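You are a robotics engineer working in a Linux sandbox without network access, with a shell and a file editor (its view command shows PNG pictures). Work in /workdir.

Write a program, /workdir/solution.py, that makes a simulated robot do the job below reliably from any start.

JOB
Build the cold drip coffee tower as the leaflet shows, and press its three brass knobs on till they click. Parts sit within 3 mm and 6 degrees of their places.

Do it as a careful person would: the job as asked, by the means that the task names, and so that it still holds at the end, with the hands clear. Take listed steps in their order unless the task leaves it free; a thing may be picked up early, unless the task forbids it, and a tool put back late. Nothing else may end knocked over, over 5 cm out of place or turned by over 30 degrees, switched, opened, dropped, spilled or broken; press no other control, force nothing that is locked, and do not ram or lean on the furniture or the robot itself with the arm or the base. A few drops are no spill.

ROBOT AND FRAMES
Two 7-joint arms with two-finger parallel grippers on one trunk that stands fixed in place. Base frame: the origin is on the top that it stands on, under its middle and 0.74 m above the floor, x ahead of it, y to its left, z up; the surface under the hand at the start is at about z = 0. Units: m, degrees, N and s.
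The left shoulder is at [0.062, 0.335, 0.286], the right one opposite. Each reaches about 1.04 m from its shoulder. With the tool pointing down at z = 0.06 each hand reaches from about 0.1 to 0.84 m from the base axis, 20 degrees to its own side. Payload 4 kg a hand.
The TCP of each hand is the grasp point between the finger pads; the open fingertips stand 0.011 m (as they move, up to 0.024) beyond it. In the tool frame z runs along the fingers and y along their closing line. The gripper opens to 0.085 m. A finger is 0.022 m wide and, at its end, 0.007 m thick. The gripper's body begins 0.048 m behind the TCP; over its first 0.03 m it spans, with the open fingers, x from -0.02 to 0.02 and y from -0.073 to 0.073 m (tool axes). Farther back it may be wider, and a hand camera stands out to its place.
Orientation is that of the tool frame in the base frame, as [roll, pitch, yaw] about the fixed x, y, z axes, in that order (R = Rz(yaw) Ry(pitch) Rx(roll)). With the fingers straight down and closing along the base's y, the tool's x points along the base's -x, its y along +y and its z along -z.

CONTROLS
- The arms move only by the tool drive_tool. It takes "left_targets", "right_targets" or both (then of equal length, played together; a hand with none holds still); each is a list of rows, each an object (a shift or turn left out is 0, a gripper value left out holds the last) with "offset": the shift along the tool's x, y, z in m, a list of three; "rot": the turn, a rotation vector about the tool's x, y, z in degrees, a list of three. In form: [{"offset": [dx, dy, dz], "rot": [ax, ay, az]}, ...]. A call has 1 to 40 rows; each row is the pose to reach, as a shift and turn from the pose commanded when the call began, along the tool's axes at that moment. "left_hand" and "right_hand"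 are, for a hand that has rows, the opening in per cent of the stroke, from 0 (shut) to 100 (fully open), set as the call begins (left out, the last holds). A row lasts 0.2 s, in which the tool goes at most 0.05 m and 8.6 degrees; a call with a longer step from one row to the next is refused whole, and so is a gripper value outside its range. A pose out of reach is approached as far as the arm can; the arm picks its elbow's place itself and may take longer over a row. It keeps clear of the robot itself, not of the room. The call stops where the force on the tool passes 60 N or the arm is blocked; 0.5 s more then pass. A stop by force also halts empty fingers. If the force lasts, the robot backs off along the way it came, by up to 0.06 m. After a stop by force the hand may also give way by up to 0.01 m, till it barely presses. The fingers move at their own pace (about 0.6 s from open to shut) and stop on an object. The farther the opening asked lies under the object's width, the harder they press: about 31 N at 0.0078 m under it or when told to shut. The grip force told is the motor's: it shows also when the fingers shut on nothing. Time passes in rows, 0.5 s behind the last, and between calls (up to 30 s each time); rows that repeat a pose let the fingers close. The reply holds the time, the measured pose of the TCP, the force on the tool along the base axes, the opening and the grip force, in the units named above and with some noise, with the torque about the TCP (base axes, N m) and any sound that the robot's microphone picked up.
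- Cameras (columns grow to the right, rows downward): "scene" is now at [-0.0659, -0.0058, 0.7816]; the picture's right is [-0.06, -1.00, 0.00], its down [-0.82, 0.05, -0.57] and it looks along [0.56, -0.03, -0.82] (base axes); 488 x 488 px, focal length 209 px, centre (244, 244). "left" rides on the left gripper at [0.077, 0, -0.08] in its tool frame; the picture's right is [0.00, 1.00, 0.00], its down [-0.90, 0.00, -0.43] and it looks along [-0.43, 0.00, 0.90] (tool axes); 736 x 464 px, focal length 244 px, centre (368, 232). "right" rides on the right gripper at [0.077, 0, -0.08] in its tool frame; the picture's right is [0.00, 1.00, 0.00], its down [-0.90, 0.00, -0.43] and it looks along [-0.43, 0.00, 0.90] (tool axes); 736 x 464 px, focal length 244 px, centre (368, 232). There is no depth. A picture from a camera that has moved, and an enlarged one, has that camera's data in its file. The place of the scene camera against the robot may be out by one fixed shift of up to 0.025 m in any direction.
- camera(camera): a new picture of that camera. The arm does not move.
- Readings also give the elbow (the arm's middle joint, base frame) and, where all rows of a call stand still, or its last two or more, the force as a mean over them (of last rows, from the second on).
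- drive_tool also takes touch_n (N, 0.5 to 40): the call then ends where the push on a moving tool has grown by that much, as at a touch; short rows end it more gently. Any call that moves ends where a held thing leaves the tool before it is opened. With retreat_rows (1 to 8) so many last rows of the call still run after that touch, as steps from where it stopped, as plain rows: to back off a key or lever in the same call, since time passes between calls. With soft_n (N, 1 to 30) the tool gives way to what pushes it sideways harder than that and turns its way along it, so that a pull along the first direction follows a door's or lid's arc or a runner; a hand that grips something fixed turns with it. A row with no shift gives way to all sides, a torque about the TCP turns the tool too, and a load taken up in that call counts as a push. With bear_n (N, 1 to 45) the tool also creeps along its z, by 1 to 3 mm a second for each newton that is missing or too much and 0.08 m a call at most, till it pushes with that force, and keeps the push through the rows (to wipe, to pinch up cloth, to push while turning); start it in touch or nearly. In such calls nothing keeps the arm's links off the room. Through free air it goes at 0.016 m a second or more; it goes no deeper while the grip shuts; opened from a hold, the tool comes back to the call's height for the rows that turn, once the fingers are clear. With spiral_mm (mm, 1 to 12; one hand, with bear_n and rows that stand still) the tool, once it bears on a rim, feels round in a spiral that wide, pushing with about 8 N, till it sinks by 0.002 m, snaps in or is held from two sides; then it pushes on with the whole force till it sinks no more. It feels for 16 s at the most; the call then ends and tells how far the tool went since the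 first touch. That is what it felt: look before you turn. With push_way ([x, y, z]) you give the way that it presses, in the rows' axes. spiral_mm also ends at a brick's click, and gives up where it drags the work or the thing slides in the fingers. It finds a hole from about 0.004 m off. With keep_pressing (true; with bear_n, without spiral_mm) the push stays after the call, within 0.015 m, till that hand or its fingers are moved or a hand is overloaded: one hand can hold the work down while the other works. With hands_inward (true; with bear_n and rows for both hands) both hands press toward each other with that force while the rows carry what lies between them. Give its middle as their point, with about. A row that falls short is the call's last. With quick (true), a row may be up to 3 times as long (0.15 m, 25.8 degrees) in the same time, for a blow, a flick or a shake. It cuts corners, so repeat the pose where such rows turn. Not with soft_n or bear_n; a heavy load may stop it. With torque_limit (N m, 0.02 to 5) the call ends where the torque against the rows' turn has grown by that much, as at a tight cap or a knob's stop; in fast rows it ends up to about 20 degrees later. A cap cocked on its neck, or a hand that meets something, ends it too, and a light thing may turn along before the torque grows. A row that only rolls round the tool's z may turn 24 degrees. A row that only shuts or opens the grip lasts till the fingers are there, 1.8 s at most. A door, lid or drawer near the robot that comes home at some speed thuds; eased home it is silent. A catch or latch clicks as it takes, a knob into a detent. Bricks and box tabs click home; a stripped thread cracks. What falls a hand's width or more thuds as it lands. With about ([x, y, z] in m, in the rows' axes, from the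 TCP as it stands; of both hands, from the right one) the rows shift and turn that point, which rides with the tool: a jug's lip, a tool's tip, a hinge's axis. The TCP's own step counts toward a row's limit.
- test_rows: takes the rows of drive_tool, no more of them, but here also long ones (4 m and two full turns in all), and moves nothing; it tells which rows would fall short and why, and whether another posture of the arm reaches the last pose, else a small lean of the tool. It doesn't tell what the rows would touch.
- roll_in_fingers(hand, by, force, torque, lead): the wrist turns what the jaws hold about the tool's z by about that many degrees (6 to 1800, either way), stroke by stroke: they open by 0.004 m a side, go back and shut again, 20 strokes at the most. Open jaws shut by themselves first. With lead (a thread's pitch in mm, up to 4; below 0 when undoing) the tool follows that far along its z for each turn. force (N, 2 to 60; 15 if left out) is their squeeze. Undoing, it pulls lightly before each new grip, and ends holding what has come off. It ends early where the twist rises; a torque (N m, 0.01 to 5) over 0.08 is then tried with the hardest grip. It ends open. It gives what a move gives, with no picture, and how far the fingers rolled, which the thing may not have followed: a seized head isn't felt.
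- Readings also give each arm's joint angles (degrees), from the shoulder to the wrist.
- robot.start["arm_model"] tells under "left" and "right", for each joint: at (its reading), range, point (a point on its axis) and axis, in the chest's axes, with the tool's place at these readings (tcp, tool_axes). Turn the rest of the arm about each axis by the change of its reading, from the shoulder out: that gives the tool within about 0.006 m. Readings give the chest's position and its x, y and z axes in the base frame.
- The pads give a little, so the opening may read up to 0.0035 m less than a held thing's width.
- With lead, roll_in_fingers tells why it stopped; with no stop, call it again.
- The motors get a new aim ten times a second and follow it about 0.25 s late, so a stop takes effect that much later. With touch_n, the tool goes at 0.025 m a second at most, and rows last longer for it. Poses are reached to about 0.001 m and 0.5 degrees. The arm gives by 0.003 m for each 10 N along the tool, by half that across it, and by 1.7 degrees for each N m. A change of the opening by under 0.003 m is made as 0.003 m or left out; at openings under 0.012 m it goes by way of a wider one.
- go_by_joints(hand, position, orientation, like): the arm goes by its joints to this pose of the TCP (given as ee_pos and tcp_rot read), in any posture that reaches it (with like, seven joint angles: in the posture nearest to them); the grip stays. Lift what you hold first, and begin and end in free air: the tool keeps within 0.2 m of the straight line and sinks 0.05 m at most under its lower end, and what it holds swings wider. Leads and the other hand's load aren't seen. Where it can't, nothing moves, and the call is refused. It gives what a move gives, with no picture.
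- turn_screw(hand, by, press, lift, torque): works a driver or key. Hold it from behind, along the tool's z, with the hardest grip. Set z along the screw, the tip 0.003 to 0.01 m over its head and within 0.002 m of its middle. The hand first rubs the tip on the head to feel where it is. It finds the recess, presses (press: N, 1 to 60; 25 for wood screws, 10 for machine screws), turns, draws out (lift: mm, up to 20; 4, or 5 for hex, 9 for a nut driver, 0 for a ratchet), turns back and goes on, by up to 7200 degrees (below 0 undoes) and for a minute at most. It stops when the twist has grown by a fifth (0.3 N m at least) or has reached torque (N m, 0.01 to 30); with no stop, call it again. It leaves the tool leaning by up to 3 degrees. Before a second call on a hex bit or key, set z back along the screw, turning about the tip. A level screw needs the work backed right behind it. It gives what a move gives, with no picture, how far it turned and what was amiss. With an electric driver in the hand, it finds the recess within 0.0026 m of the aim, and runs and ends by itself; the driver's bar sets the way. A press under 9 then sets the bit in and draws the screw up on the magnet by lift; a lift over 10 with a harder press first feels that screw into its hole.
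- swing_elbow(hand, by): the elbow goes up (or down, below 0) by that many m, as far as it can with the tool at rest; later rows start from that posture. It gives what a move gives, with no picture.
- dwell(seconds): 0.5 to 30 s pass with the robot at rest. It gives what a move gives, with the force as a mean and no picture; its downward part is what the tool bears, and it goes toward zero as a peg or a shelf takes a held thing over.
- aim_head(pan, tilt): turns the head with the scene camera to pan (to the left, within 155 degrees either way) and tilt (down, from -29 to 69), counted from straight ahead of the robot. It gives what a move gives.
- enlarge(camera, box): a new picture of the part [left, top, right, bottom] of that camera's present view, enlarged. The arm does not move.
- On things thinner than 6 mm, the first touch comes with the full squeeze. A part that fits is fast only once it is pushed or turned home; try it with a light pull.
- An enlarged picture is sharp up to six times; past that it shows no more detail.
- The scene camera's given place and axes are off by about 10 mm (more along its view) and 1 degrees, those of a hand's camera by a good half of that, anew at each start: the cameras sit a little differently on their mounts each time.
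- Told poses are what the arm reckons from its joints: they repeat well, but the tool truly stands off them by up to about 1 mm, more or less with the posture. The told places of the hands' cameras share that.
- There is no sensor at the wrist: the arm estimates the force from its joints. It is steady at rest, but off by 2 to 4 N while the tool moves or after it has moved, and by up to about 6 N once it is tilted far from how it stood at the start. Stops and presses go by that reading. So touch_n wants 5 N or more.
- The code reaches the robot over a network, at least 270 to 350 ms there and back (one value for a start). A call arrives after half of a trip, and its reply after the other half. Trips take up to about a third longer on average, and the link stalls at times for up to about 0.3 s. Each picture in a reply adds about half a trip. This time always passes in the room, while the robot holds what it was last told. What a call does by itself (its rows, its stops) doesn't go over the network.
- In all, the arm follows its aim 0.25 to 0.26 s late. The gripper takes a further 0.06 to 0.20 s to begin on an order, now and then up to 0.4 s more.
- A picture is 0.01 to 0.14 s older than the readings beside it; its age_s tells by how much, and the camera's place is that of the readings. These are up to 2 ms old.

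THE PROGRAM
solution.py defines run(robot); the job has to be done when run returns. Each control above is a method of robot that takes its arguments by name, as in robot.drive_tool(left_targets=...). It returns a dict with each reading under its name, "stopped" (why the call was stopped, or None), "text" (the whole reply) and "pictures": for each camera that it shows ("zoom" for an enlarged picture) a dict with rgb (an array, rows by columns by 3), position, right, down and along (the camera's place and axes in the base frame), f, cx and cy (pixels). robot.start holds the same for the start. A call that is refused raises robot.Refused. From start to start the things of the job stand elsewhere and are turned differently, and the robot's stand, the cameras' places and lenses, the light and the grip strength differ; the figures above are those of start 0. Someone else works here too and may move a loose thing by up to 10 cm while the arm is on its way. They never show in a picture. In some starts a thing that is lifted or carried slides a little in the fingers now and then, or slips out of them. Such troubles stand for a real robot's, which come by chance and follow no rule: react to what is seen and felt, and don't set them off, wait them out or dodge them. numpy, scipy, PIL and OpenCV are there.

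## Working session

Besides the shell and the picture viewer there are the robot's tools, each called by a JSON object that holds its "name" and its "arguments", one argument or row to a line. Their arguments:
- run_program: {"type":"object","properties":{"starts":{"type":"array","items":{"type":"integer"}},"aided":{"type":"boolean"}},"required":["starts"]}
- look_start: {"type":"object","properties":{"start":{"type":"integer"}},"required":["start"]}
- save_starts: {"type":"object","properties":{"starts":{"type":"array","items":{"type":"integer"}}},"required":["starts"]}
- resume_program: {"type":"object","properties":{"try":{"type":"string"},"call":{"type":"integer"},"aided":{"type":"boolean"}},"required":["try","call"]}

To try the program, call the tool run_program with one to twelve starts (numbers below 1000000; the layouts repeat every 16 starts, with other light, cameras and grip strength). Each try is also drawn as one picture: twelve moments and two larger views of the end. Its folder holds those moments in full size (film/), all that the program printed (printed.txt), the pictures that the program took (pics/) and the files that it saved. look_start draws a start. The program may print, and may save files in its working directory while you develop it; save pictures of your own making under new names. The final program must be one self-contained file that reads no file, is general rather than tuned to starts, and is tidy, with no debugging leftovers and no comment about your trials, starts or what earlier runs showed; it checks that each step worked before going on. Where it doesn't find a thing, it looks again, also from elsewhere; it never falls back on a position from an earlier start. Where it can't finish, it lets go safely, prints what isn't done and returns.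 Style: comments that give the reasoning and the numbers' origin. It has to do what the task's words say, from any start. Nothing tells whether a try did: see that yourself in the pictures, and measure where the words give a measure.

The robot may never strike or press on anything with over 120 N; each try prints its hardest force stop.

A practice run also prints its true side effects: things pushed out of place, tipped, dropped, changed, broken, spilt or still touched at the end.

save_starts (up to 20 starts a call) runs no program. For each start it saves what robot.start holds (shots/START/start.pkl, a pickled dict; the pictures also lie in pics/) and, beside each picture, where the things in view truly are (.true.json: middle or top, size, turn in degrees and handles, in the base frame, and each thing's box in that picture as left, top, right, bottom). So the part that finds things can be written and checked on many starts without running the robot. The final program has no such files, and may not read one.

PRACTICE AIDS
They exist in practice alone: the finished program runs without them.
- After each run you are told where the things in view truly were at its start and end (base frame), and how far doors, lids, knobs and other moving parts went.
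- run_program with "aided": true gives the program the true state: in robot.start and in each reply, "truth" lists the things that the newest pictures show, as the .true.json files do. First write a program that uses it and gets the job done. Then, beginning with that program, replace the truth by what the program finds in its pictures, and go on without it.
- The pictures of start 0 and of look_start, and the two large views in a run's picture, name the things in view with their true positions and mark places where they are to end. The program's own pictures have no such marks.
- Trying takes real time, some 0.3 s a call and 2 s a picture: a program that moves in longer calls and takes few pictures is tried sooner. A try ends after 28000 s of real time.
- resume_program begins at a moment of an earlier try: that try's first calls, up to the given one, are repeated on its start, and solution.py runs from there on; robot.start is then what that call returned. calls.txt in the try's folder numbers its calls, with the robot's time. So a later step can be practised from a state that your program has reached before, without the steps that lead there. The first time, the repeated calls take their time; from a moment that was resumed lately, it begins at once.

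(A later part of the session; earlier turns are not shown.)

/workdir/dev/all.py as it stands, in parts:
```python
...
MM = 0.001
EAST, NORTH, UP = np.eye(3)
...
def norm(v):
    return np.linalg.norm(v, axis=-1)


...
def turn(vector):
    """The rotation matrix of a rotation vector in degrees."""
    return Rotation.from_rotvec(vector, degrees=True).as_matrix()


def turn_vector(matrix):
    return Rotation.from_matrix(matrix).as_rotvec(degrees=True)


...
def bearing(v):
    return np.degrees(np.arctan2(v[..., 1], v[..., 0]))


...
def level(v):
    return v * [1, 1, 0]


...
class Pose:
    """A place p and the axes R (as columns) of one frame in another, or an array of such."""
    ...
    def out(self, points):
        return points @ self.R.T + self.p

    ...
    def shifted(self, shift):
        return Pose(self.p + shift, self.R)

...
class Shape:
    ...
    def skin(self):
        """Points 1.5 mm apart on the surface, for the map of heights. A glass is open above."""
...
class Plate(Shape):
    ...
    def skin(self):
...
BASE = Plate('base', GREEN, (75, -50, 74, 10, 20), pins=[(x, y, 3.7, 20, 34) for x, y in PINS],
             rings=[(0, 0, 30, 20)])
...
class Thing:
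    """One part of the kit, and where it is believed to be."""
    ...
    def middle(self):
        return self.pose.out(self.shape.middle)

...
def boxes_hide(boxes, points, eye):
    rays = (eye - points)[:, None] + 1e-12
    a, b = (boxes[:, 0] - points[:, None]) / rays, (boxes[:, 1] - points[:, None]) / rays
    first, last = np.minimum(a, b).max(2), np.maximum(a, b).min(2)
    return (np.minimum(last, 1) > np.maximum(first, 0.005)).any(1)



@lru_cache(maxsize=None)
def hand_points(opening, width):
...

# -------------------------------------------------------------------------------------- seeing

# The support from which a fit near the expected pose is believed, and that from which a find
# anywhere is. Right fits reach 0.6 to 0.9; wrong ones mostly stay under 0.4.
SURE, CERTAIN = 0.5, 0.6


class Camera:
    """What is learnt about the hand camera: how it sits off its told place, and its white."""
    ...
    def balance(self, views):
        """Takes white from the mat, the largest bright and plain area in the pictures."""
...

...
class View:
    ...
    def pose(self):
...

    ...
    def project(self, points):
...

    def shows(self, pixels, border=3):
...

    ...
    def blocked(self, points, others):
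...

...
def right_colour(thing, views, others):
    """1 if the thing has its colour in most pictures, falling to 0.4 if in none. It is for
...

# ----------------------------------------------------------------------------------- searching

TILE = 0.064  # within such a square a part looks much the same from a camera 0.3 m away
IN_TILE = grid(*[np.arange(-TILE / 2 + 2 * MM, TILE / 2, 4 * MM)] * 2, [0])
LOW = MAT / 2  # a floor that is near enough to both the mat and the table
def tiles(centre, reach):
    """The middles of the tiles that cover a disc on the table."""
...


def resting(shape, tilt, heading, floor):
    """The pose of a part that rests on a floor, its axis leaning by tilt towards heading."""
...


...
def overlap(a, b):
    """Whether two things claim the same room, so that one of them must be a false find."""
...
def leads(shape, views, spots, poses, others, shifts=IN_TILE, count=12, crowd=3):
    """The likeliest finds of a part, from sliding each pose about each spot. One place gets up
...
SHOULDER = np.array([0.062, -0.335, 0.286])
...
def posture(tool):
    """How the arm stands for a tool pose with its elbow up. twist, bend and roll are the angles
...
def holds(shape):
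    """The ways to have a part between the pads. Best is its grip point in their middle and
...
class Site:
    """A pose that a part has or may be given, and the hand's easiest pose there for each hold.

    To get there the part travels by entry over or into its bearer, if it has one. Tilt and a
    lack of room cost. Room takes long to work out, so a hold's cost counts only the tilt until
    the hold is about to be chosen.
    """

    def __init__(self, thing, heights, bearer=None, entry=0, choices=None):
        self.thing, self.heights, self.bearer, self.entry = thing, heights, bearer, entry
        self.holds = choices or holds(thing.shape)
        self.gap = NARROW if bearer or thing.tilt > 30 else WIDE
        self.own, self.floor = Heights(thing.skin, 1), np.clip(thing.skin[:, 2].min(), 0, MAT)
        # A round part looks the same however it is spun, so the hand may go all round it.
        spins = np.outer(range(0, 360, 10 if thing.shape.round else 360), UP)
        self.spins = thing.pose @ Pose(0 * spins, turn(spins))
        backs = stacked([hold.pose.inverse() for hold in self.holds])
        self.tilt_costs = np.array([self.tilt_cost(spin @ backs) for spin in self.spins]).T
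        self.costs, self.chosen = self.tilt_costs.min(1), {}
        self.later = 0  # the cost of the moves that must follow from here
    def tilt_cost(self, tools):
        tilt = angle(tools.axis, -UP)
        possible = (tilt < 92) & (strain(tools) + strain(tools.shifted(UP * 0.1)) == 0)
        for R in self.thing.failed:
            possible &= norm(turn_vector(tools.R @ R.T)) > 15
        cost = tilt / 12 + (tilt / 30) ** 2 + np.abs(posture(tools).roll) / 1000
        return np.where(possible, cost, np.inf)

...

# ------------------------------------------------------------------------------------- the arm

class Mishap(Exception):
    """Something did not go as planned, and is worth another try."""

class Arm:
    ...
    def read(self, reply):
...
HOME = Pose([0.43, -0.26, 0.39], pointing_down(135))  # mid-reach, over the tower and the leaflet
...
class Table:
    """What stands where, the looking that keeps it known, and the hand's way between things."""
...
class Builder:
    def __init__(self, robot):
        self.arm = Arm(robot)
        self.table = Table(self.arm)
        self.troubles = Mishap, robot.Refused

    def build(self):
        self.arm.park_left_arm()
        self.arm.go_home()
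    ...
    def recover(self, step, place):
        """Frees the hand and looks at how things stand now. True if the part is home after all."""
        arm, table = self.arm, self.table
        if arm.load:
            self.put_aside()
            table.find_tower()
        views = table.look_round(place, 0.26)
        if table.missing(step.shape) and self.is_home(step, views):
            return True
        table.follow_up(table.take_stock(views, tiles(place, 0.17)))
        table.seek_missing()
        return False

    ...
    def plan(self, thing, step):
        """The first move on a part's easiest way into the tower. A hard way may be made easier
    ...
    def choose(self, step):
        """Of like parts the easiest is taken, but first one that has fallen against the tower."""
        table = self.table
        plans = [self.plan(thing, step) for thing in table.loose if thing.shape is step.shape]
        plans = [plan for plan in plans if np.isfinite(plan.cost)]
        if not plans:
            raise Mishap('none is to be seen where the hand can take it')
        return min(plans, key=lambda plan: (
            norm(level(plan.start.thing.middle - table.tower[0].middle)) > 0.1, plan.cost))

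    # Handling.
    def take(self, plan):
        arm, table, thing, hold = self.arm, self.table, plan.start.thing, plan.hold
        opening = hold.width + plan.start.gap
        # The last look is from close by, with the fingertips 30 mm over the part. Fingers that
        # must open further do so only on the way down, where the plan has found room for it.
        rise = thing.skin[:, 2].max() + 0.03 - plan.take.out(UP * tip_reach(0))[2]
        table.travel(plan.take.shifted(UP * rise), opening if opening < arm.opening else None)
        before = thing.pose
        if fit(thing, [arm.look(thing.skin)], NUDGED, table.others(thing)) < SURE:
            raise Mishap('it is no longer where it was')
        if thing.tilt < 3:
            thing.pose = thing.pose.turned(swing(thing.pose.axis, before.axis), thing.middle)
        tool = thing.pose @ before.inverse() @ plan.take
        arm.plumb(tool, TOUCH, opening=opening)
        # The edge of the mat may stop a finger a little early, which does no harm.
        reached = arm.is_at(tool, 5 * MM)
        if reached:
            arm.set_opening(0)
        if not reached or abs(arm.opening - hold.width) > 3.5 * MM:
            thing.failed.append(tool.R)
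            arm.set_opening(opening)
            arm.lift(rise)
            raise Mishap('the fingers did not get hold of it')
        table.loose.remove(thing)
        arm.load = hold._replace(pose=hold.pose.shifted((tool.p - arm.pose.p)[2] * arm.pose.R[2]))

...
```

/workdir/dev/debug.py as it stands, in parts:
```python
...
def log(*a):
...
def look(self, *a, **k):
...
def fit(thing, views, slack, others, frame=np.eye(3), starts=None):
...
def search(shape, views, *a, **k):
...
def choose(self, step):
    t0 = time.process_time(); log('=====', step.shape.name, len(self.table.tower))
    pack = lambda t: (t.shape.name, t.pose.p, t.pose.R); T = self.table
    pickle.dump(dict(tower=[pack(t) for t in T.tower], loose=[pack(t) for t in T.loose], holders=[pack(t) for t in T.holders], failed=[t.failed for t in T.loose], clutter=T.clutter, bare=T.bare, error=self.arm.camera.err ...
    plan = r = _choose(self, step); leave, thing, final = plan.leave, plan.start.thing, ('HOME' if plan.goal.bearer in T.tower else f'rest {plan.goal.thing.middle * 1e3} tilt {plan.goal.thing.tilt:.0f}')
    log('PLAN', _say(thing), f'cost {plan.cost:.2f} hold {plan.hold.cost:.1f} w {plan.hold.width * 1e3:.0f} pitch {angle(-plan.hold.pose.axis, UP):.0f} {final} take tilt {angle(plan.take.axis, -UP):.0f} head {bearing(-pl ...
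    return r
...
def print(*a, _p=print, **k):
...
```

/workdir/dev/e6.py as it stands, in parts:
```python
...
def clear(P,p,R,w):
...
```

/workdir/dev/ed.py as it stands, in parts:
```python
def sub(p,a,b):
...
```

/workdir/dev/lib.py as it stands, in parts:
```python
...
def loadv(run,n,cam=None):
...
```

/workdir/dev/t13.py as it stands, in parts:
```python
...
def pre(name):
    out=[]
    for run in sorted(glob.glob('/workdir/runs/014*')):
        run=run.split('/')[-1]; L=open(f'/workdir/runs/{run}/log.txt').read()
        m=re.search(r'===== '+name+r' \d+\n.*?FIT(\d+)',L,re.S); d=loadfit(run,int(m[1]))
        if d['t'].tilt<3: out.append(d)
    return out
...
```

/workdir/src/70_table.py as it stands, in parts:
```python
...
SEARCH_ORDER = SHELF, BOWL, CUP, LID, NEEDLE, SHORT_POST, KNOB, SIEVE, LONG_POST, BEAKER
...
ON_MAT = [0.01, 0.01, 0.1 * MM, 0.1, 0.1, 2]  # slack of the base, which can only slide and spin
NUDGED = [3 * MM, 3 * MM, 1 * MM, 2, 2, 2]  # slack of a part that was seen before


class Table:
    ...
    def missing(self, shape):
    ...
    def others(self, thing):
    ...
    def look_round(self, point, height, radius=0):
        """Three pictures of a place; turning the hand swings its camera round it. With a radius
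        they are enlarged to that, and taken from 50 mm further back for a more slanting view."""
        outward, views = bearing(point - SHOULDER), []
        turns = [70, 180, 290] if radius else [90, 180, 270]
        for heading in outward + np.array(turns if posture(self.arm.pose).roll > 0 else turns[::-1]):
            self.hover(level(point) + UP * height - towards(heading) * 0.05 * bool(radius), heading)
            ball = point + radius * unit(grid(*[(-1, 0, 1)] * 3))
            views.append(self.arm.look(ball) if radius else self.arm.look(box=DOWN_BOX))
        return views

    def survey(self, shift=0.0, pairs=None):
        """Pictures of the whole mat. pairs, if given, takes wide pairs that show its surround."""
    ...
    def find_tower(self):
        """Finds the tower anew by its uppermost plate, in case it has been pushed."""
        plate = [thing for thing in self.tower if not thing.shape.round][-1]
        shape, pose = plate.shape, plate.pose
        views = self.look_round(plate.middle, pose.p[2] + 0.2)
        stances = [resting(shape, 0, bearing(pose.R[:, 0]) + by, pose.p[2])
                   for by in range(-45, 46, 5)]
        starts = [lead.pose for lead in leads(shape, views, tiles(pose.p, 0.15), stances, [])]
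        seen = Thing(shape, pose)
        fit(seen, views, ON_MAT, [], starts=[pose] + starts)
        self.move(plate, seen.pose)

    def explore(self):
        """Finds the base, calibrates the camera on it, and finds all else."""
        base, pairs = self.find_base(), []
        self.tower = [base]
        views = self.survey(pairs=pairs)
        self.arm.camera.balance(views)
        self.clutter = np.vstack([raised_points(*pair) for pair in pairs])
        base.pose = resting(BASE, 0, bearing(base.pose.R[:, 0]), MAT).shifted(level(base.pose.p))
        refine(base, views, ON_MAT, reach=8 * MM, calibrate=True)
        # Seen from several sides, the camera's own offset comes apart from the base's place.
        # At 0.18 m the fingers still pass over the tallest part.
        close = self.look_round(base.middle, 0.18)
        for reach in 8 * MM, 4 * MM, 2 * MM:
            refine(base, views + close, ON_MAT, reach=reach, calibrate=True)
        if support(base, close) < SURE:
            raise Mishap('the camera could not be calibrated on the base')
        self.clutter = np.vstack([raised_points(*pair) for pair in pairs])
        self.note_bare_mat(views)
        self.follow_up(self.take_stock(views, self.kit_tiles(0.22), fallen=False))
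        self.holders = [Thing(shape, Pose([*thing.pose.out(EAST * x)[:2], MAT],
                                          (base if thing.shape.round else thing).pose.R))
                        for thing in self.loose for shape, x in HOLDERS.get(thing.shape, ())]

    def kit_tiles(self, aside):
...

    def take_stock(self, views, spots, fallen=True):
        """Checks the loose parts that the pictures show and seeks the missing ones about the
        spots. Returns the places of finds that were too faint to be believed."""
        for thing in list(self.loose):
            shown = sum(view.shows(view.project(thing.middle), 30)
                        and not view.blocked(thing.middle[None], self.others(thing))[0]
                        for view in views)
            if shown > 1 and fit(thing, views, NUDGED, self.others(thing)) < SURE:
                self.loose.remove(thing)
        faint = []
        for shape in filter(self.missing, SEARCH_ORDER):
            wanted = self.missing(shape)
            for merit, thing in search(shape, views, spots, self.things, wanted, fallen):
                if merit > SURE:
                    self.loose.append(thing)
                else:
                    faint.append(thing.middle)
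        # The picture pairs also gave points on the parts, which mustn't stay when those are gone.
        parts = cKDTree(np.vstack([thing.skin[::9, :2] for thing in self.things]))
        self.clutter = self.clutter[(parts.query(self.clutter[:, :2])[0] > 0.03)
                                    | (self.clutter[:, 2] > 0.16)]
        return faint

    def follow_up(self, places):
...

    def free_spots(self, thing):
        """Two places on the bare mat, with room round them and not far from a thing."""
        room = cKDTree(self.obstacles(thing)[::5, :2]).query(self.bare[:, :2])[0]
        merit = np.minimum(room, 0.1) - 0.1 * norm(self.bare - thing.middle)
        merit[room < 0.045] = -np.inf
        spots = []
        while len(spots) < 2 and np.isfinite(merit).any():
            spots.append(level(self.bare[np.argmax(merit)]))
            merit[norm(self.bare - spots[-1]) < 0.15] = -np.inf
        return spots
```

```bash
cd /workdir; ls dev; cat dev/lib.py dev/t20.py dev/t25.py dev/t26.py dev/mock.py dev/collect.py dev/lg.sh dev/ed.py
```

```text
H.pkl
a.txt
all.py
b.txt
base.py
cal0.py
cal1.py
collect.py
cr.py
debug.py
dims.py
e1.py
e10.py
e2.py
e3.py
e4.py
e5.py
e6.py
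ed.py
faults.py
fk.py
lg.sh
lib.py
mk_states.py
mock.py
mont.py
pk.py
sf.py
sl.sh
st.py
state_1.pkl
state_10.pkl
state_11.pkl
state_15.pkl
state_16.pkl
state_22.pkl
state_3.pkl
state_30.pkl
state_4.pkl
state_5.pkl
state_7.pkl
state_8.pkl
t1.py
t10.py
t11.py
t12.py
t13.py
t14.py
t15.py
t16.py
t2.py
t20.py
t21.py
t22.py
t23.py
t24.py
t25.py
t26.py
t3.py
t4.py
t5.py
t6.py
t7.py
t8.py
t9.py
true016.pkl
v0.py
import glob,pickle,sys,os
src=''.join(open(f).read() for f in sorted(glob.glob('/workdir/src/[0-9]*.py')))
exec(compile(src,'/workdir/dev/all.py','exec'),globals()); open('/workdir/dev/all.py','w').write(src)
NAMES={'long post':LONG_POST,'short post':SHORT_POST,'tower shelf':SHELF,'coffee beaker':BEAKER,'amber grounds cup':CUP,'spreader sieve':SIEVE,'blue water bowl':BOWL,'valve needle':NEEDLE,'bowl lid':LID,'brass knob':KNOB,'tower base':BASE}
def load(f,cam):
    d=pickle.load(open(f,'rb')); v=View(d['pic'],cam,Pose(d['p'],d['R']),d['w']); v.truth=d.get('truth'); v.file=f; return v
def from_truth(t):
    s=NAMES[t['name']]; R=turn(UP*t['yaw']); return Thing(s,Pose(np.array(t['centre'])-R@s.middle,R))
def draw(v,things,others=(),sc=1,crop=None):
    im=cv2.resize(v.rgb,None,fx=sc,fy=sc,interpolation=cv2.INTER_CUBIC)
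    for t in things:
        for p in v.edges(t,others)[1]: cv2.circle(im,tuple(int(round(c)) for c in (p+.5)*sc-.5),1,(255,0,255),-1)
    if crop:
        c=((v.project(things[0].middle)+.5)*sc).astype(int); im=cv2.copyMakeBorder(im,crop,crop,crop,crop,0); c=np.clip(c,0,v.size*sc-1)
        im=im[c[1]+crop//2:c[1]+crop//2+crop,c[0]+crop//2:c[0]+crop//2+crop].copy()
    return im
def save(name,ims,cols):
    ims=list(ims)
    while len(ims)%cols: ims.append(ims[0]*0)
    cv2.imwrite(name,np.vstack([np.hstack(ims[i:i+cols]) for i in range(0,len(ims),cols)])[:,:,::-1])
def label(im,s):
    cv2.putText(im,s,(2,12),0,.42,(255,255,0),1); return im
np.set_printoptions(precision=2,suppress=True,linewidth=200)
def calib(run):
    cam=Camera(); V=[load(f,cam) for f in sorted(glob.glob(run+'/*cal[012].pkl'))]
    o=V[0].tool.p*[1,1,0]+UP*MAT; b=Thing(BASE,Pose(o,turn(UP*135)))
    refine(b,V,[.01,.01,1e-4,.1,.1,2],reach=.008,calibrate=True); refine(b,V,[.01,.01,1e-4,.1,.1,2],reach=.002,calibrate=True)
    ring=b.pose.out(circle(0,.012,.12,0,.005)[0]); px=np.vstack([v.sample(v.smooth,v.project(ring)[None])[0][v.shows(v.project(ring))&~v.blocked(ring,[])] for v in V])
    px=px[px.min(1)>.7*px.max(1)]; cam.white=np.median(px[px.sum(1)>=np.median(px.sum(1))],0)
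    return cam,b,V
def calib2(run):
    cam,b,V=calib(run); S=[load(f,cam) for f in sorted(glob.glob(run+'/survey*.pkl'))]
    refine(b,V+S,[.01,.01,1e-4,.1,.1,2],reach=.004,calibrate=True)
    return cam,b,V,S
def draw2(v,t,others=(),size=380):
    pts,px,ac=v.edges(t,others); near=max(1.3,.5*MM*v.f/norm(t.middle-v.pose.p))
    gap,clear=v.nearest_edges(px,ac,.6*near); ok=(np.abs(gap)<near)&(clear>.3)
    lo,hi=px.min(0),px.max(0); c=(lo+hi)/2; sc=size/((hi-lo).max()*1.15)
    M=np.array([[sc,0,size/2-sc*c[0]],[0,sc,size/2-sc*c[1]]]); im=cv2.warpAffine(v.rgb,M,(size,size),flags=cv2.INTER_CUBIC)
    im=(255*(im/255.)**.7).astype(np.uint8)
    for p,o in zip(px,ok): cv2.circle(im,tuple(int(round(x)) for x in M@[*p,1]),1,(0,255,0) if o else (255,0,255),-1)
    return im
SH={s.name:s for s in [*NAMES.values(),PEG,BLOCK,RAIL]}
def unpack(t): return Thing(SH[t[0]],Pose(t[1],t[2]))
def loadv(run,n,cam=None):
    d=pickle.load(open(f'/workdir/runs/{run}/v/{n:03d}.pkl','rb')); pic=dict(d['pic']); pic['rgb']=cv2.imdecode(pic['rgb'],1)
    if cam is None: cam=Camera(); cam.set_error(d['error']); cam.white=d['white']
    v=View(pic,cam,Pose(d['p'],d['R']),d['w']); v.truth=d.get('truth'); v.n=n; return v
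def loadfit(run,k):
    d=pickle.load(open(f'/workdir/runs/{run}/v/fit{k:03d}.pkl','rb')); cam=Camera(); cam.set_error(d['error']); cam.white=d['white']
    d['V']=[loadv(run,n,cam) for n in d['views']]; d['t']=unpack(d['thing']); d['O']=[unpack(o) for o in d['others']]
    d['t0']=Thing(d['t'].shape,Pose(*d['before'])); d['S']=[Pose(*s) for s in d['starts']] or None; return d
from lib import *
import time
def case(s,n,run='016'):
    c=pickle.load(open(f'/workdir/runs/{run}_start{s}/v/case{n:03d}.pkl','rb')); cam=Camera(); cam.set_error(c['error']); cam.white=c['white']
    c['V']=[loadv(f'{run}_start{s}',k,cam) for k in c['close']]; c['O']=[unpack(o) for o in c['others']]; c['H']=[unpack(o) for o in c['holders']]; c['S']=SH[c['shape']]; c['c']=np.array(c['truth']['centre']); c['cam']=cam
    c['W']=lambda:[loadv(f'{run}_start{s}',k,cam) for k in c['wide']]
    return c
def cases(hard=True):
    for f in sorted(glob.glob('/workdir/runs/016_start*/v/case*.pkl')):
        t=pickle.load(open(f,'rb'))['truth']
        if t['centre'][2]>0 and (t['tilt']>6)==hard: yield int(f.split('start')[1][:2]),int(f[-7:-4])
def every_stance(shape):
    step=np.clip(0.7/shape.height,6,20)
    return [resting(shape,tilt,h,4*MM) for tilt in spaced(0,180,step) for h in spaced(0,360,step/(np.sin(np.radians(tilt))+1e-3))[1:]]
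def flipped(t): return Thing(t.shape,t.pose.turned(turn(t.pose.R[:,0]*180),t.middle))
if __name__=='__main__':
  rng=np.random.default_rng(0)
  for s,n in cases():
    c=case(s,n); S=c['S']
    if not S.round: continue
    t0=time.time(); place=c['c']+level(rng.normal(size=3))*.004
    st=every_stance(S)
    L=leads(S,c['V'],[place],st,c['O'],count=8); t1=time.time(); R=[]
    for i,t in enumerate(L):
        for t in (t,flipped(t)):
            refine(t,c['V'],[.01,.01,.01,15,15,15],c['O'],reach=4*MM); refine(t,c['V'],[.01,.01,.01,15,15,15],c['O'],reach=2*MM)
            m=support(t,c['V'],c['O'])*right_colour(t,c['V'],c['O'])
            R.append((m,norm(t.middle-c['c'])<.003 and abs(t.tilt-c['truth']['tilt'])<8,i,t))
    R.sort(key=lambda r:-r[0])
    print(s,n,S.name,c['truth']['tilt'],len(st),f'{t1-t0:.1f}s {time.time()-t1:.1f}s',' '.join(f"{m:.2f}{'+' if ok else '-'}({i},{t.tilt:.0f})" for m,ok,i,t in R[:7]))
from t20 import *
rng=np.random.default_rng(0); part=int(sys.argv[2])
for s,n in list(cases(sys.argv[1]=='hard'))[part::int(sys.argv[3])]:
    c=case(s,n); S=c['S']; t0=time.time(); place=c['c']+level(rng.normal(size=3))*.004
    ok=lambda t:norm(t.middle-c['c'])<.003 and abs(t.tilt-c['truth']['tilt'])<8
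    F=search(S,c['V'],tiles(place,0.0),c['O'],anyhow); t1=time.time()
    W=c['W'](); G=search(S,W,tiles(c['place'],.17),c['O'],fallen,4)
    print(s,n,S.name,c['truth']['tilt'],f'close {t1-t0:.0f}s',*[f"{m:.2f}{'+' if ok(t) else '- %.0f %.0f'%(t.tilt,norm(t.middle-c['c'])*1e3)}" for m,t in F],f'| wide {time.time()-t1:.0f}s',*[f"{m:.2f}@{norm(level(t.middle-c['c']))*1e3:.0f}" for m,t in G],flush=True)
from t20 import *
part=int(sys.argv[1])
C=[(54,21),(62,126),(61,88),(52,28),(52,116),(59,56),(55,112),(57,42),(59,80),(55,24),(52,21),(57,119)]
for s,n in C[part::2]:
    c=case(s,n); out=[]
    for S in (KNOB,NEEDLE,SIEVE,SHORT_POST,LONG_POST,LID,CUP,BOWL,BEAKER,SHELF):
        if S is c['S']: continue
        F=search(S,c['V'],tiles(c['c'],0.0),c['O'],anyhow)
        out+=[f"{S.name} {m:.2f}" for m,t in F if m>.35]
    print(s,n,c['S'].name,':',', '.join(out),flush=True)
import lib
from t14 import *
import pickle
class Refused(Exception): pass
class Fake:
    Refused=Refused
    def __init__(s): s.start=pickle.load(open('/workdir/shots/1/start.pkl','rb')); s.pose=HOME; s.w=.085; s.grab=0; s.worst={}; s.n=0
    def reply(s):
        return {'right_ee_pos':s.pose.p,'right_tcp_rot':Rotation.from_matrix(s.pose.R).as_euler('xyz',degrees=True),'right_width':s.w,'text':'heard: snap','stopped':None}
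    def drive_tool(s,right_targets,right_hand=None,touch_n=None):
        p0=last=s.pose; s.n+=len(right_targets)
        for r in right_targets:
            s.pose=p0@Pose(r['offset'],turn(r['rot']))
            assert norm(s.pose.p-last.p)<.05 and norm(turn_vector(s.pose.R.T@last.R))<8.6; last=s.pose
            a=posture(s.pose)
            for k in 'stretch','twist','bend','roll':
                v=float(getattr(a,k)); lo,hi=s.worst.get(k,(v,v)); s.worst[k]=round(min(lo,v),2),round(max(hi,v),2)
        if right_hand is not None: s.w=max(right_hand*.00085,s.grab if right_hand==0 else 0)
        return s.reply()
V=loadv('014_start34',10)
lib.fit=lambda *a,**k:1.
lib.Arm.look=lambda *a,**k:V
lib.Table.take_stock=lambda *a,**k:[]
for a in sys.argv[1:]:
    seed=list(map(int,a.split(','))); B,T,t,run,gap=scene(np.random.default_rng(seed),seed[1],seed[2])
    R=Fake(); B.arm=T.arm=Arm(R); B.arm.read(R.reply()); B.troubles=Mishap,Refused
    tk=Builder.take
    def take(plan): R.grab=plan.hold.width; tk(B,plan); R.grab=0
    B.take=take
    def lower(tool,entry): B.arm.plumb(tool,8); return True
    B.lower=lower
    B.insist(STEPS[seed[1]])
    if STEPS[seed[1]].shape is KNOB: B.clicks=B.arm.clicks; B.press(T.tower[-1])
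    print(a,len(T.tower),R.n,R.worst,flush=True)
    if seed[3]==0 and seed[1]<16:
        plan=B.choose(STEPS[seed[1]+1]) if any(x.shape is STEPS[seed[1]+1].shape for x in T.loose) else None
        if plan: B.take(plan); B.recover(STEPS[seed[1]+1],B.arm.pose.p) if False else (B.put_aside(),T.find_tower()); B.withdraw(); print('aside ok',B.arm.load)


# ---- collecting pictures of dropped parts (development only)
def build(self):
    arm, T = self.arm, self.table
    seed = int(re.search(r'start(\d+)', os.getcwd()).group(1)) if re.search(r'start(\d+)', os.getcwd()) else int(abs(arm.robot.start['right_ee_pos'][0] * 1e4 + arm.robot.start['left_ee_pos'][1] * 1e6))
    rng = np.random.default_rng(seed)
    arm.park_left_arm(); arm.go_home(); T.explore(); T.seek_missing()
    order = list(T.loose); rng.shuffle(order); pack = lambda t: (t.shape.name, t.pose.p, t.pose.R)
    T.missing = lambda shape: int(shape is LONG_POST)
    for n, thing in enumerate(order):
        if thing not in T.loose: continue
        try:
            heights = Heights(T.obstacles(thing)); start = Site(thing, heights)
            plan = easiest_move(start, [Site(thing, heights)])
            if plan.cost > 20: log('SKIP', thing.shape.name); continue
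            log('=====', thing.shape.name)
            self.take(plan); before = _D['last_truth']
        except self.troubles as e:
            log('SKIP', thing.shape.name, e); continue
        width, h = arm.load.width, rng.uniform(0.05, 0.12); arm.load = None
        up = line(arm.pose, arm.pose.shifted(UP * h), ROW_RISE); arm.drive(up)
        arm.drive(line(arm.pose, arm.pose.shifted(UP * 0.02), 0.011), width + 0.008); arm.drive([arm.pose] * 3, 0)
        place = arm.pose.p
        views = T.look_round(place, 0.26); truth = _D['last_truth']
        seen = {(k['name'], tuple(k['centre'])): k for n_ in views for k in pickle.load(open(f'v/{n_.n:03d}.pkl', 'rb'))['truth']}
        moved = [k for k in seen.values() if k['name'] in _NAMES and not any(t.shape.name == _NAMES[k['name']] and norm(t.middle - k['centre']) < 0.004 and abs(t.tilt - k['tilt']) < 6 for t in T.things)
                 and not any(k['name'] == o['name'] and norm(np.array(k['centre']) - o['centre']) < 0.003 for o in _D.setdefault('old', []))]
        for t in list(T.loose):
            if sum(v.shows(v.project(t.middle), 30) for v in views) > 1 and any(_NAMES[k['name']] == t.shape.name and norm(t.middle - k['centre']) < 0.12 for k in moved) and not any(_NAMES.get(k['name']) == t.shape.name and norm(t.middle - k['centre']) < 0.004 for k in seen.values()):
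                T.loose.remove(t)
        for k in moved[:3]:
            shape = [s for s in SEARCH_ORDER if s.name == _NAMES[k['name']]][0]; c = np.array(k['centre'])
            size = np.hypot(shape.height / 2, shape.half if not shape.round else shape.radius)
            close = T.look_round(c + level(rng.normal(size=3)) * 0.004, 0.2, size + 0.015)
            pickle.dump(dict(shape=shape.name, truth=k, place=place, drop=h, dropped=thing.shape.name, wide=[v.n for v in views], close=[v.n for v in close], others=[pack(t) for t in T.things], holders=[pack(t) for t in T.holders], old=list(_D['old']), error=arm.camera.error, white=arm.camera.white), open(f'v/case{close[0].n:03d}.pkl', 'wb'))
            log('CASE', close[0].n, shape.name, 'dropped', thing.shape.name, round(h, 3), 'away', norm(level(c - place)) * 1e3, k)
            F = search(shape, views, tiles(c, 0.01), T.things, 1, True)
            if F and F[0][0] > 0.5 and norm(F[0][1].middle - c) < 0.005 and abs(F[0][1].tilt - k['tilt']) < 10: T.loose.append(F[0][1])
            else:
                _D['old'].append(k); r = size * 0.8
                T.clutter = np.vstack([T.clutter, level(c) + grid(spaced(-r, r, .02), spaced(-r, r, .02), [k['foot_top_z'][1]])])
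Builder.build = build
#!/bin/bash
# lg.sh RUN from_time to_time [all] : compact log
awk -v a=$2 -v b=$3 '/^\[/{t=substr($0,2,index($0,"]")-2)+0} t>=a&&t<=b' /workdir/runs/$1/log.txt | { if [ -z "$4" ]; then grep -v '   #'; else cat; fi; } | tr -s ' ' | cut -c1-${W:-190}
def sub(p,a,b):
    import glob
    p=glob.glob(f'/workdir/src/{p}*')[0] if '/' not in p else '/workdir/'+p
    s=open(p).read(); assert s.count(a)==1,(p,a,s.count(a)); open(p,'w').write(s.replace(a,b))
```

View /workdir/start0/pics/000_scene.png

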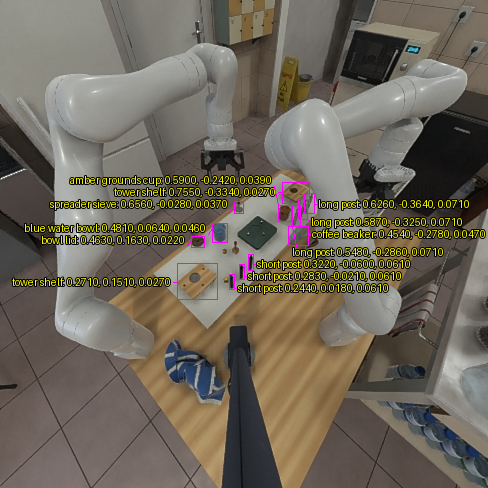

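```bash
cd /workdir/dev && cat > /tmp/e.py <<'EOF'
import sys; sys.path.insert(0,'/workdir/dev')
from ed import sub
sub('30','''    return (np.minimum(last, 1) > np.maximum(first, 0.005)).any(1)



''','''    return (np.minimum(last, 1) > np.maximum(first, 0.005)).any(1)


''')
sub('40','''
# -------------------------------------------------------------------------------------- seeing

# The support from which a fit near the expected pose is believed, and that from which a find
# anywhere is. Right fits reach 0.6 to 0.9; wrong ones mostly stay under 0.4.
SURE, CERTAIN = 0.5, 0.6
''','''

# -------------------------------------------------------------------------------------- seeing

# The share of a part's edges that the pictures must bear out: for a lead to be followed, for a
# likely pose to be believed, and for an odd one. Right fits reach 0.6 to 0.9, wrong ones 0.4.
FAINT, SURE, CERTAIN = 0.25, 0.5, 0.6
''')
sub('45','''
# ----------------------------------------------------------------------------------- searching
''','''

# ----------------------------------------------------------------------------------- searching
''')
sub('60','''
# ------------------------------------------------------------------------------------- the arm
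''','''

# ------------------------------------------------------------------------------------- the arm
''')
sub('50','''    the hold is about to be chosen.
    """

    def __init__(self, thing, heights, bearer=None, entry=0, choices=None):
        self.thing, self.heights, self.bearer, self.entry = thing, heights, bearer, entry
        self.holds = choices or holds(thing.shape)
''','''    the hold is about to be chosen. The hand keeps away from the poses in barred.
    """

    def __init__(self, thing, heights, bearer=None, entry=0, choices=None, barred=()):
        self.thing, self.heights, self.bearer, self.entry = thing, heights, bearer, entry
        self.holds, self.barred = choices or holds(thing.shape), barred
''')
sub('50','''        for R in self.thing.failed:
            possible &= norm(turn_vector(tools.R @ R.T)) > 15
''','''        for pose in self.barred:
            possible &= (norm(turn_vector(tools.R @ pose.R.T)) > 15) | (
                norm(tools.p - pose.p) > 15 * MM)
''')
s=open('/workdir/src/70_table.py').read()
a=s.index('    def take_stock'); b=s.index('    def free_spots')
s=s[:a]+'''    def take_stock(self, views, spots, way=fallen):
        """Checks the loose parts that the pictures show, and seeks the missing ones about the
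        spots. From so far off a fallen part is easily misread, so it only counts as a lead."""
        for thing in list(self.loose):
            shown = sum(view.shows(view.project(thing.middle), 30)
                        and not view.blocked(thing.middle[None], self.others(thing))[0]
                        for view in views)
            if shown > 1 and fit(thing, views, NUDGED, self.others(thing)) < SURE:
                self.loose.remove(thing)
        unsure = []
        for shape in filter(self.missing, SEARCH_ORDER):
            wanted = self.missing(shape) + 2 * (way is fallen)
            for merit, thing in search(shape, views, spots, self.things, way, wanted):
                if way is standing and merit > SURE:
                    self.loose.append(thing)
                elif merit > FAINT and norm(level(thing.middle)) > TRUNK:
                    unsure.append((merit, thing))
        for _, lead in sorted(unsure, key=lambda pair: -pair[0]):
            if self.missing(lead.shape) and not any(overlap(lead, t) for t in self.things):
                self.inspect(lead)
        # The picture pairs also gave points on the parts, which mustn't stay when those are gone.
        parts = cKDTree(np.vstack([thing.skin[::9, :2] for thing in self.things]))
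        self.clutter = self.clutter[(parts.query(self.clutter[:, :2])[0] > 0.03)
                                    | (self.clutter[:, 2] > 0.16)]

    def inspect(self, lead):
        """Looks closely at the place of a lead, and enters the part if it is there."""
        shape = lead.shape
        radius = norm(lead.skin - lead.middle).max() + 0.015
        views = self.look_round(lead.middle, 0.2, radius)
        spots = tiles(lead.middle, 0 if shape.round else TILE)
        for _, thing in search(shape, views, spots, self.things, anyhow):
            # A post's long edges fit just as well a little further along it.
            starts = [thing.pose.shifted(thing.pose.axis * by * MM) for by in (0, -4, 4, -8, 8)]
            if fit(thing, views, NUDGED, self.things, starts=starts) * right_colour(
                    thing, views, self.things) > CERTAIN:
                self.loose.append(thing)

    def seek_missing(self):
        """Surveys anew, each time from other places, till no part is missing."""
        for shift in 0.04, -0.06:
            if any(map(self.missing, SEARCH_ORDER)):
                self.take_stock(self.survey(shift), self.kit_tiles(0.28))

    def in_the_way(self, thing):
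        """Whether a part lies on or against one of another kind, or the tower."""
        outline = cKDTree(thing.skin[::9, :2])
        return any(outline.query(other.skin[::9, :2])[0].min() < 0.012
                   for other in self.things if other.shape is not thing.shape)

'''+s[b:]
open('/workdir/src/70_table.py','w').write(s)
sub('70','''        self.follow_up(self.take_stock(views, self.kit_tiles(0.22), fallen=False))
''','''        self.take_stock(views, self.kit_tiles(0.22), standing)
''')
sub('70','''NUDGED = [3 * MM''','''TRUNK = 0.15  # what shows this near to the robot's axis is the robot itself
NUDGED = [3 * MM''')
sub('70','''TRUNK = 0.15  # what shows this near to the robot's axis is the robot itself
NUDGED = [3 * MM, 3 * MM, 1 * MM, 2, 2, 2]  # slack of a part that was seen before
''','''NUDGED = [3 * MM, 3 * MM, 1 * MM, 2, 2, 2]  # slack of a part that was seen before
TRUNK = 0.15  # what shows this near to the robot's axis is the robot itself
''')
sub('70','''        outward, views = bearing(point - SHOULDER), []
        turns = [70, 180, 290] if radius else [90, 180, 270]
        for heading in outward + np.array(turns if posture(self.arm.pose).roll > 0 else turns[::-1]):
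''','''        turns, views = np.array([70, 180, 290] if radius else [90, 180, 270]), []
        order = 1 if posture(self.arm.pose).roll > 0 else -1
        for heading in bearing(point - SHOULDER) + turns[::order]:
''')
sub('70','''        stances = [resting(shape, 0, bearing(pose.R[:, 0]) + by, pose.p[2])
                   for by in range(-45, 46, 5)]
        starts = [lead.pose for lead in leads(shape, views, tiles(pose.p, 0.15), stances, [])]
''','''        poses = [resting(shape, 0, bearing(pose.R[:, 0]) + by, pose.p[2])
                 for by in range(-45, 46, 5)]
        starts = [lead.pose for lead in leads(shape, views, tiles(pose.p, 0.15), poses, [])]
''')
sub('80','''        self.troubles = Mishap, robot.Refused
''','''        self.troubles = Mishap, robot.Refused
        self.failed = []  # poses of the hand from which a part could not be taken
        self.clicks = 0  # how many had been heard when the last part was picked up
''')
sub('80','''        table.follow_up(table.take_stock(views, tiles(place, 0.17)))
''','''        table.take_stock(views, tiles(place, 0.17))
''')
sub('80','''        start = Site(thing, heights)
''','''        start = Site(thing, heights, barred=self.failed)
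''')
sub('80','''but first one that has fallen against the tower."""''','''but first one that lies in the way."""''')
sub('80','''        if not plans:
            raise Mishap('none is to be seen where the hand can take it')
        return min(plans, key=lambda plan: (
            norm(level(plan.start.thing.middle - table.tower[0].middle)) > 0.1, plan.cost))
''','''        if not plans:
            self.failed.clear()
            raise Mishap('none is to be seen where the hand can take it')
        return min(plans, key=lambda plan: (not table.in_the_way(plan.start.thing), plan.cost))
''')
sub('80','''        before = thing.pose
        if fit(thing, [arm.look(thing.skin)], NUDGED, table.others(thing)) < SURE:
            raise''','''        # From here on the part is either got hold of, or has to be found anew.
        before = thing.pose
        table.loose.remove(thing)
        self.failed.append(plan.take)
        if fit(thing, [arm.look(thing.skin)], NUDGED, table.things) < SURE:
            raise''')
sub('80','''            thing.failed.append(tool.R)
''','')
sub('80','''        table.loose.remove(thing)
        arm.load = hold''','''        self.failed.pop()
        arm.load = hold''')
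sub('dev/debug.py','failed=[t.failed for t in T.loose]','failed=[(f.p, f.R) for f in self.failed]')
EOF
python /tmp/e.py && cd /workdir && ./build.sh dbg && cat dev/t14.py dev/t8.py dev/st.py; ls runs | tr '\n' ' '
```

```text
1822 solution.py
from lib import *
import time
def states(run):
    out={}
    for f in sorted(glob.glob(f'/workdir/runs/{run}/v/state*.pkl')):
        d=pickle.load(open(f,'rb')); out.setdefault(len(d['tower'])-1,d)
    return out
def builder(d):
    B=Builder.__new__(Builder); T=B.table=Table(None)
    T.tower,T.loose,T.holders=([unpack(t) for t in d[k]] for k in ('tower','loose','holders')); T.clutter,T.bare=d['clutter'],d['bare']
    return B,T
def show(B,step):
    t0=time.process_time()
    try: plan=B.choose(step)
    except Mishap as e: return None,f'NONE {time.process_time()-t0:.0f}s'
    h=plan.hold
    return plan,f"c{plan.cost:4.1f} h{h.cost:.1f} p{angle(-h.pose.axis,UP):.0f} t{angle(plan.take.axis,-UP):.0f}/{angle(plan.leave.axis,-UP):.0f} {'HOME' if not plan.goal.later else 'rest%.0f'%plan.goal.thing.tilt} {time.process_time()-t0:.0f}s"
def scene(rng,i,tilt):
    runs=sorted(r.split('/')[-1] for r in glob.glob('/workdir/runs/014*')); step=STEPS[i]
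    run=rng.choice(runs); B,T=builder(states(run)[i]); same=[t for t in T.loose if t.shape is step.shape]; old=same[0]
    T.loose.remove(old); tree=cKDTree(T.obstacles()[::3,:2]); rest=same[1:]
    for _ in range(200):
        spot=old.middle+rng.uniform(0,.8)*(T.tower[0].middle-old.middle)+rng.normal(0,.04,3)
        t=Thing(step.shape,resting(step.shape,tilt,rng.uniform(0,360),MAT).shifted(level(spot)))
        gap=tree.query(t.skin[::5,:2])[0].min()
        if gap>.001: break
    T.loose.append(t); T.holders+=rest; T.loose=[x for x in T.loose if x not in rest]
    return B,T,t,run,gap
if __name__=='__main__':
    for i in map(int,sys.argv[3:]):
      step=STEPS[i]
      for tilt in step.shape.fallen if step.shape.round else (0,):
        for rep in range(int(sys.argv[2])):
            seed=[int(sys.argv[1]),i,tilt,rep]
            B,T,t,run,gap=scene(np.random.default_rng(seed),i,tilt); out=[]
            for _ in range(5):
                plan,s=show(B,step); out.append(s)
                if not plan or not plan.goal.later: break
                T.loose.remove(t); t=plan.goal.thing; T.loose.append(t)
            print(seed,step.shape.name,f'gap {gap*1e3:.0f}',' => '.join(out),flush=True)
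from t14 import *
for run in sys.argv[1:]:
    S=states(run)
    print(run,*[f'\n  {STEPS[i].shape.name:10s} '+show(builder(S[i])[0],STEPS[i])[1] for i in sorted(S)])
# summary of fits by shape and kind over runs
import re,sys,glob,numpy as np,collections
S=collections.defaultdict(list); L=collections.defaultdict(list); big=[]
for f in sorted(sum((glob.glob(f'/workdir/runs/{r}*/log.txt') for r in sys.argv[1:]),[])):
    phase=None; run=f.split('/')[-2]
    for l in open(f):
        m=re.search(r'===== (\D+) \d+',l)
        if m: name=m[1]; phase='pre'
        if "'right_hand': 0.0" in l and phase=='pre': phase='hand'
        m=re.search(r'LOWER (\w+) \[(.*)\]',l)
        if m: phase='after' if m[1]=='True' else 'hand'; L[name].append([float(x) for x in m[2].split()])
        m=re.search(r'FIT(\d+) \[(\d+)\] ([\d.]+) moved \[(.*?)\] (\D+) \[',l)
        if m and phase:
            mv=np.array([float(x) for x in m[4].split()]); ph=phase
            if phase=='hand': phase='bearer'
            elif phase=='bearer' and m[5]==name and name!='shelf': ph='hand'
            S[name,ph].append((float(m[3]),*mv))
            if np.linalg.norm(mv)>2.5 or float(m[3])<.58: big.append(f'{run} FIT{m[1]} {name} {ph} {m[5]} {m[3]} {mv}')
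np.set_printoptions(precision=2,suppress=True)
for k,v in S.items(): v=np.array(v); print(f'{k[0]:10s} {k[1]:6s} n{len(v):3d} merit min {v[:,0].min():.2f} med {np.median(v[:,0]):.2f} z med {np.median(v[:,3]):5.1f} [{v[:,3].min():5.1f} {v[:,3].max():4.1f}] xy max {np.hypot(v[:,1],v[:,2]).max():.1f}')
for k,v in L.items(): v=np.array(v); print(f'LOWER {k:10s} z med {np.median(v[:,2]):5.1f} [{v[:,2].min():5.1f} {v[:,2].max():4.1f}] xy max {np.hypot(v[:,0],v[:,1]).max():.1f}')
print(*big,sep='\n')
002_start1 003_start0 004_start0 005_start0 006_start0 007_start0 007_start14 007_start2 007_start6 008_start1 008_start10 008_start11 008_start15 008_start16 008_start22 008_start3 008_start30 008_start4 008_start5 008_start7 008_start8 009_start16 010_start17 010_start18 010_start20 010_start24 011_start18 012_start33 012_start34 013_start33 014_start34 014_start35 014_start36 014_start37 014_start38 014_start39 014_start40 014_start41 015_start18 015_start24 015_start42 015_start43 015_start44 015_start45 015_start46 015_start47 015_start48 015_start49 015_start50 015_start51 016_start52 016_start53 016_start54 016_start55 016_start56 016_start57 016_start58 016_start59 016_start60 016_start61 016_start62 016_start63 
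```

```bash
cd /workdir/dev && python - <<'EOF'
from ed import sub
sub('dev/t14.py',"B=Builder.__new__(Builder); T=B.table=Table(None)","B=Builder.__new__(Builder); T=B.table=Table(None); B.failed=[]")
EOF
cat > t27.py <<'EOF'
from lib import *
import time,re,types
runs=sorted(r.split('/')[-1] for r in glob.glob('/workdir/runs/01[4-6]_*'))[int(sys.argv[1])::int(sys.argv[2])]
for run in runs:
    L=open(f'/workdir/runs/{run}/log.txt').read()
    m=re.search(r'SEARCH shelf \[(.*?)\]',L); ns=[int(x) for x in m[1].split(',')]
    last=loadv(run,ns[-1]+4) if os.path.exists(f'/workdir/runs/{run}/v/{ns[-1]+4:03d}.pkl') else None
    cal=re.search(r'CAL \[.*?\] \[.*?\] \[.*?\] \[(.*?)\] (\S+)',L); bp=np.array(cal[1].split(),float)*1e-3
    v20=loadv(run,22); cam=v20.camera; V=[loadv(run,n,cam) for n in ns]
    base=Thing(BASE,Pose(bp,turn(UP*float(cal[2]))))
    v1=loadv(run,1); v1.camera.balance([v1]); t0=time.process_time(); F=search(BASE,[v1],tiles(HOME.p,.55),[])
    sb=' '.join(f'{m:.2f}@{norm(t.middle-base.middle)*1e3:.0f}' for m,t in F)+f' {time.process_time()-t0:.0f}s'
    old=[(float(a),b,np.array(c.split(),float)*1e-3) for a,b,c in re.findall(r'\n {10}(\d\.\d\d) (\D+) \[(.*?)\]',L[:L.index('CAL')])]
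    T=Table(types.SimpleNamespace(load=None)); T.tower=[base]; out=[]; t0=time.process_time()
    for S in SEARCH_ORDER:
        for m,t in search(S,V,T.kit_tiles(.22),T.things,standing,T.missing(S)):
            d,o=min((norm(c-t.middle),a) for a,b,c in old if b==S.name)
            if m>SURE: T.loose.append(t)
            out.append(f'{S.name[:2]}{m*100:.0f}'+(f'(was {o*100:.0f} d{d*1e3:.0f} t{t.tilt:.0f})' if d>.002 or m<o-.08 or t.tilt>4 else ''))
    print(run,'base',sb,len(T.loose),' '.join(out),f'{time.process_time()-t0:.0f}s',flush=True)
EOF
export OMP_NUM_THREADS=1; (timeout 550 python t27.py 0 2 > a.txt 2>&1 &) ; timeout 550 python t27.py 1 2 > b.txt 2>&1; sleep 5; cat a.txt b.txt
```

```text
014_start34 base 0.93@3 8s 17 sh90 sh87 bo88 cu84 li88 ne81 sh87 sh86 sh86 kn93 kn90 kn88 si89 lo88 lo82 lo82 be75 53s
014_start36 base 0.83@7 8s 17 sh86 sh83 bo82 cu79 li84 ne80 sh84 sh83 sh81 kn91 kn88 kn85 si82 lo86 lo84 lo81 be77 47s
014_start38 base 0.80@8 8s 17 sh84 sh83 bo80 cu60 li78 ne75 sh82 sh82 sh79 kn88 kn87 kn83 si69(was 72 d1 t20) lo83 lo81 lo79 be58(was 59 d0 t11) 60s
014_start40 base 0.91@10 7s 17 sh84 sh83 bo81 cu82 li85 ne78 sh82 sh81 sh79 kn87 kn83 kn82 si84 lo84 lo81 lo80 be61 58s
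015_start18 base 0.94@13 7s 17 sh86 sh85 bo79 cu83 li81 ne77 sh84 sh83 sh81 kn90 kn86 kn83 si86 lo86 lo80 lo77 be69 49s
015_start42 base 0.87@7 9s 17 sh89 sh87 bo84 cu75 li85 ne77 sh85 sh82 sh81 kn88 kn86 kn85 si73(was 73 d0 t14) lo82 lo80 lo77 be75 47s
015_start44 base 0.82@7 6s 17 sh83 sh81 bo84 cu78 li84 ne76 sh80 sh80 sh75 kn90 kn86 kn86 si84 lo86 lo82 lo82 be71 42s
015_start46 base 0.94@7 7s 17 sh88 sh86 bo91 cu93 li88 ne78 sh87 sh87 sh82 kn90 kn87 kn87 si72(was 72 d0 t15) lo86 lo82 lo81 be77 39s
015_start48 base 0.82@7 6s 17 sh83 sh82 bo78 cu79 li83 ne77 sh82 sh77 sh77 kn84 kn81 kn81 si79 lo78 lo77 lo75 be57(was 60 d0 t13) 44s
014_start35 base 0.83@9 8s 17 sh89 sh87 bo91 cu86 li87 ne77 sh87 sh86 sh84 kn93 kn89 kn89 si86 lo88 lo85 lo81 be63 51s
014_start37 base 0.84@4 9s 17 sh84 sh82 bo84 cu85 li81 ne76 sh83 sh82 sh79 kn90 kn88 kn87 si88 lo87 lo81 lo80 be78 42s
014_start39 base 0.84@6 9s 17 sh89 sh87 bo86 cu89 li85 ne81 sh87 sh87 sh85 kn89 kn89 kn88 si84(was 82 d1 t14) lo89 lo87 lo82 be78 47s
014_start41 base 0.80@14 8s 17 sh83 sh82 bo86 cu76 li85 ne76 sh81 sh80 sh78 kn89 kn84 kn83 si79 lo85 lo80 lo79 be67 47s
015_start24 base 0.93@5 6s 17 sh84 sh84 bo85 cu87 li80 ne77 sh79 sh77 sh72 kn84 kn81 kn80 si83 lo85 lo82 lo80 be63 53s
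015_start43 base 0.81@6 9s 17 sh84 sh83 bo81 cu86 li76 ne78 sh81 sh80 sh77 kn90 kn87 kn82 si87 lo86 lo83 lo79 be77 38s
015_start45 base 0.91@13 7s 17 sh89 sh84 bo90 cu82 li87 ne81 sh86 sh84 sh81 kn88 kn88 kn88 si90 lo87 lo83 lo82 be75 40s
015_start47 base 0.78@5 8s 17 sh88 sh83 bo82 cu65 li81 ne73 sh84 sh81 sh81 kn86 kn83 kn78 si83 lo85 lo79 lo76 be68 41s
015_start49 base 0.84@17 6s 17 sh85 sh84 bo86 cu88 li86 ne75 sh83 sh83 sh79 kn90 kn86 kn85 si90 lo81 lo80 lo76 be71 37s
015_start51 base 0.84@14 7s 17 sh87 sh85 bo87 cu85 li81 ne78 sh89 sh89 sh87 kn90 kn86 kn86 si89 lo88 lo88 lo85 be65 39s
```

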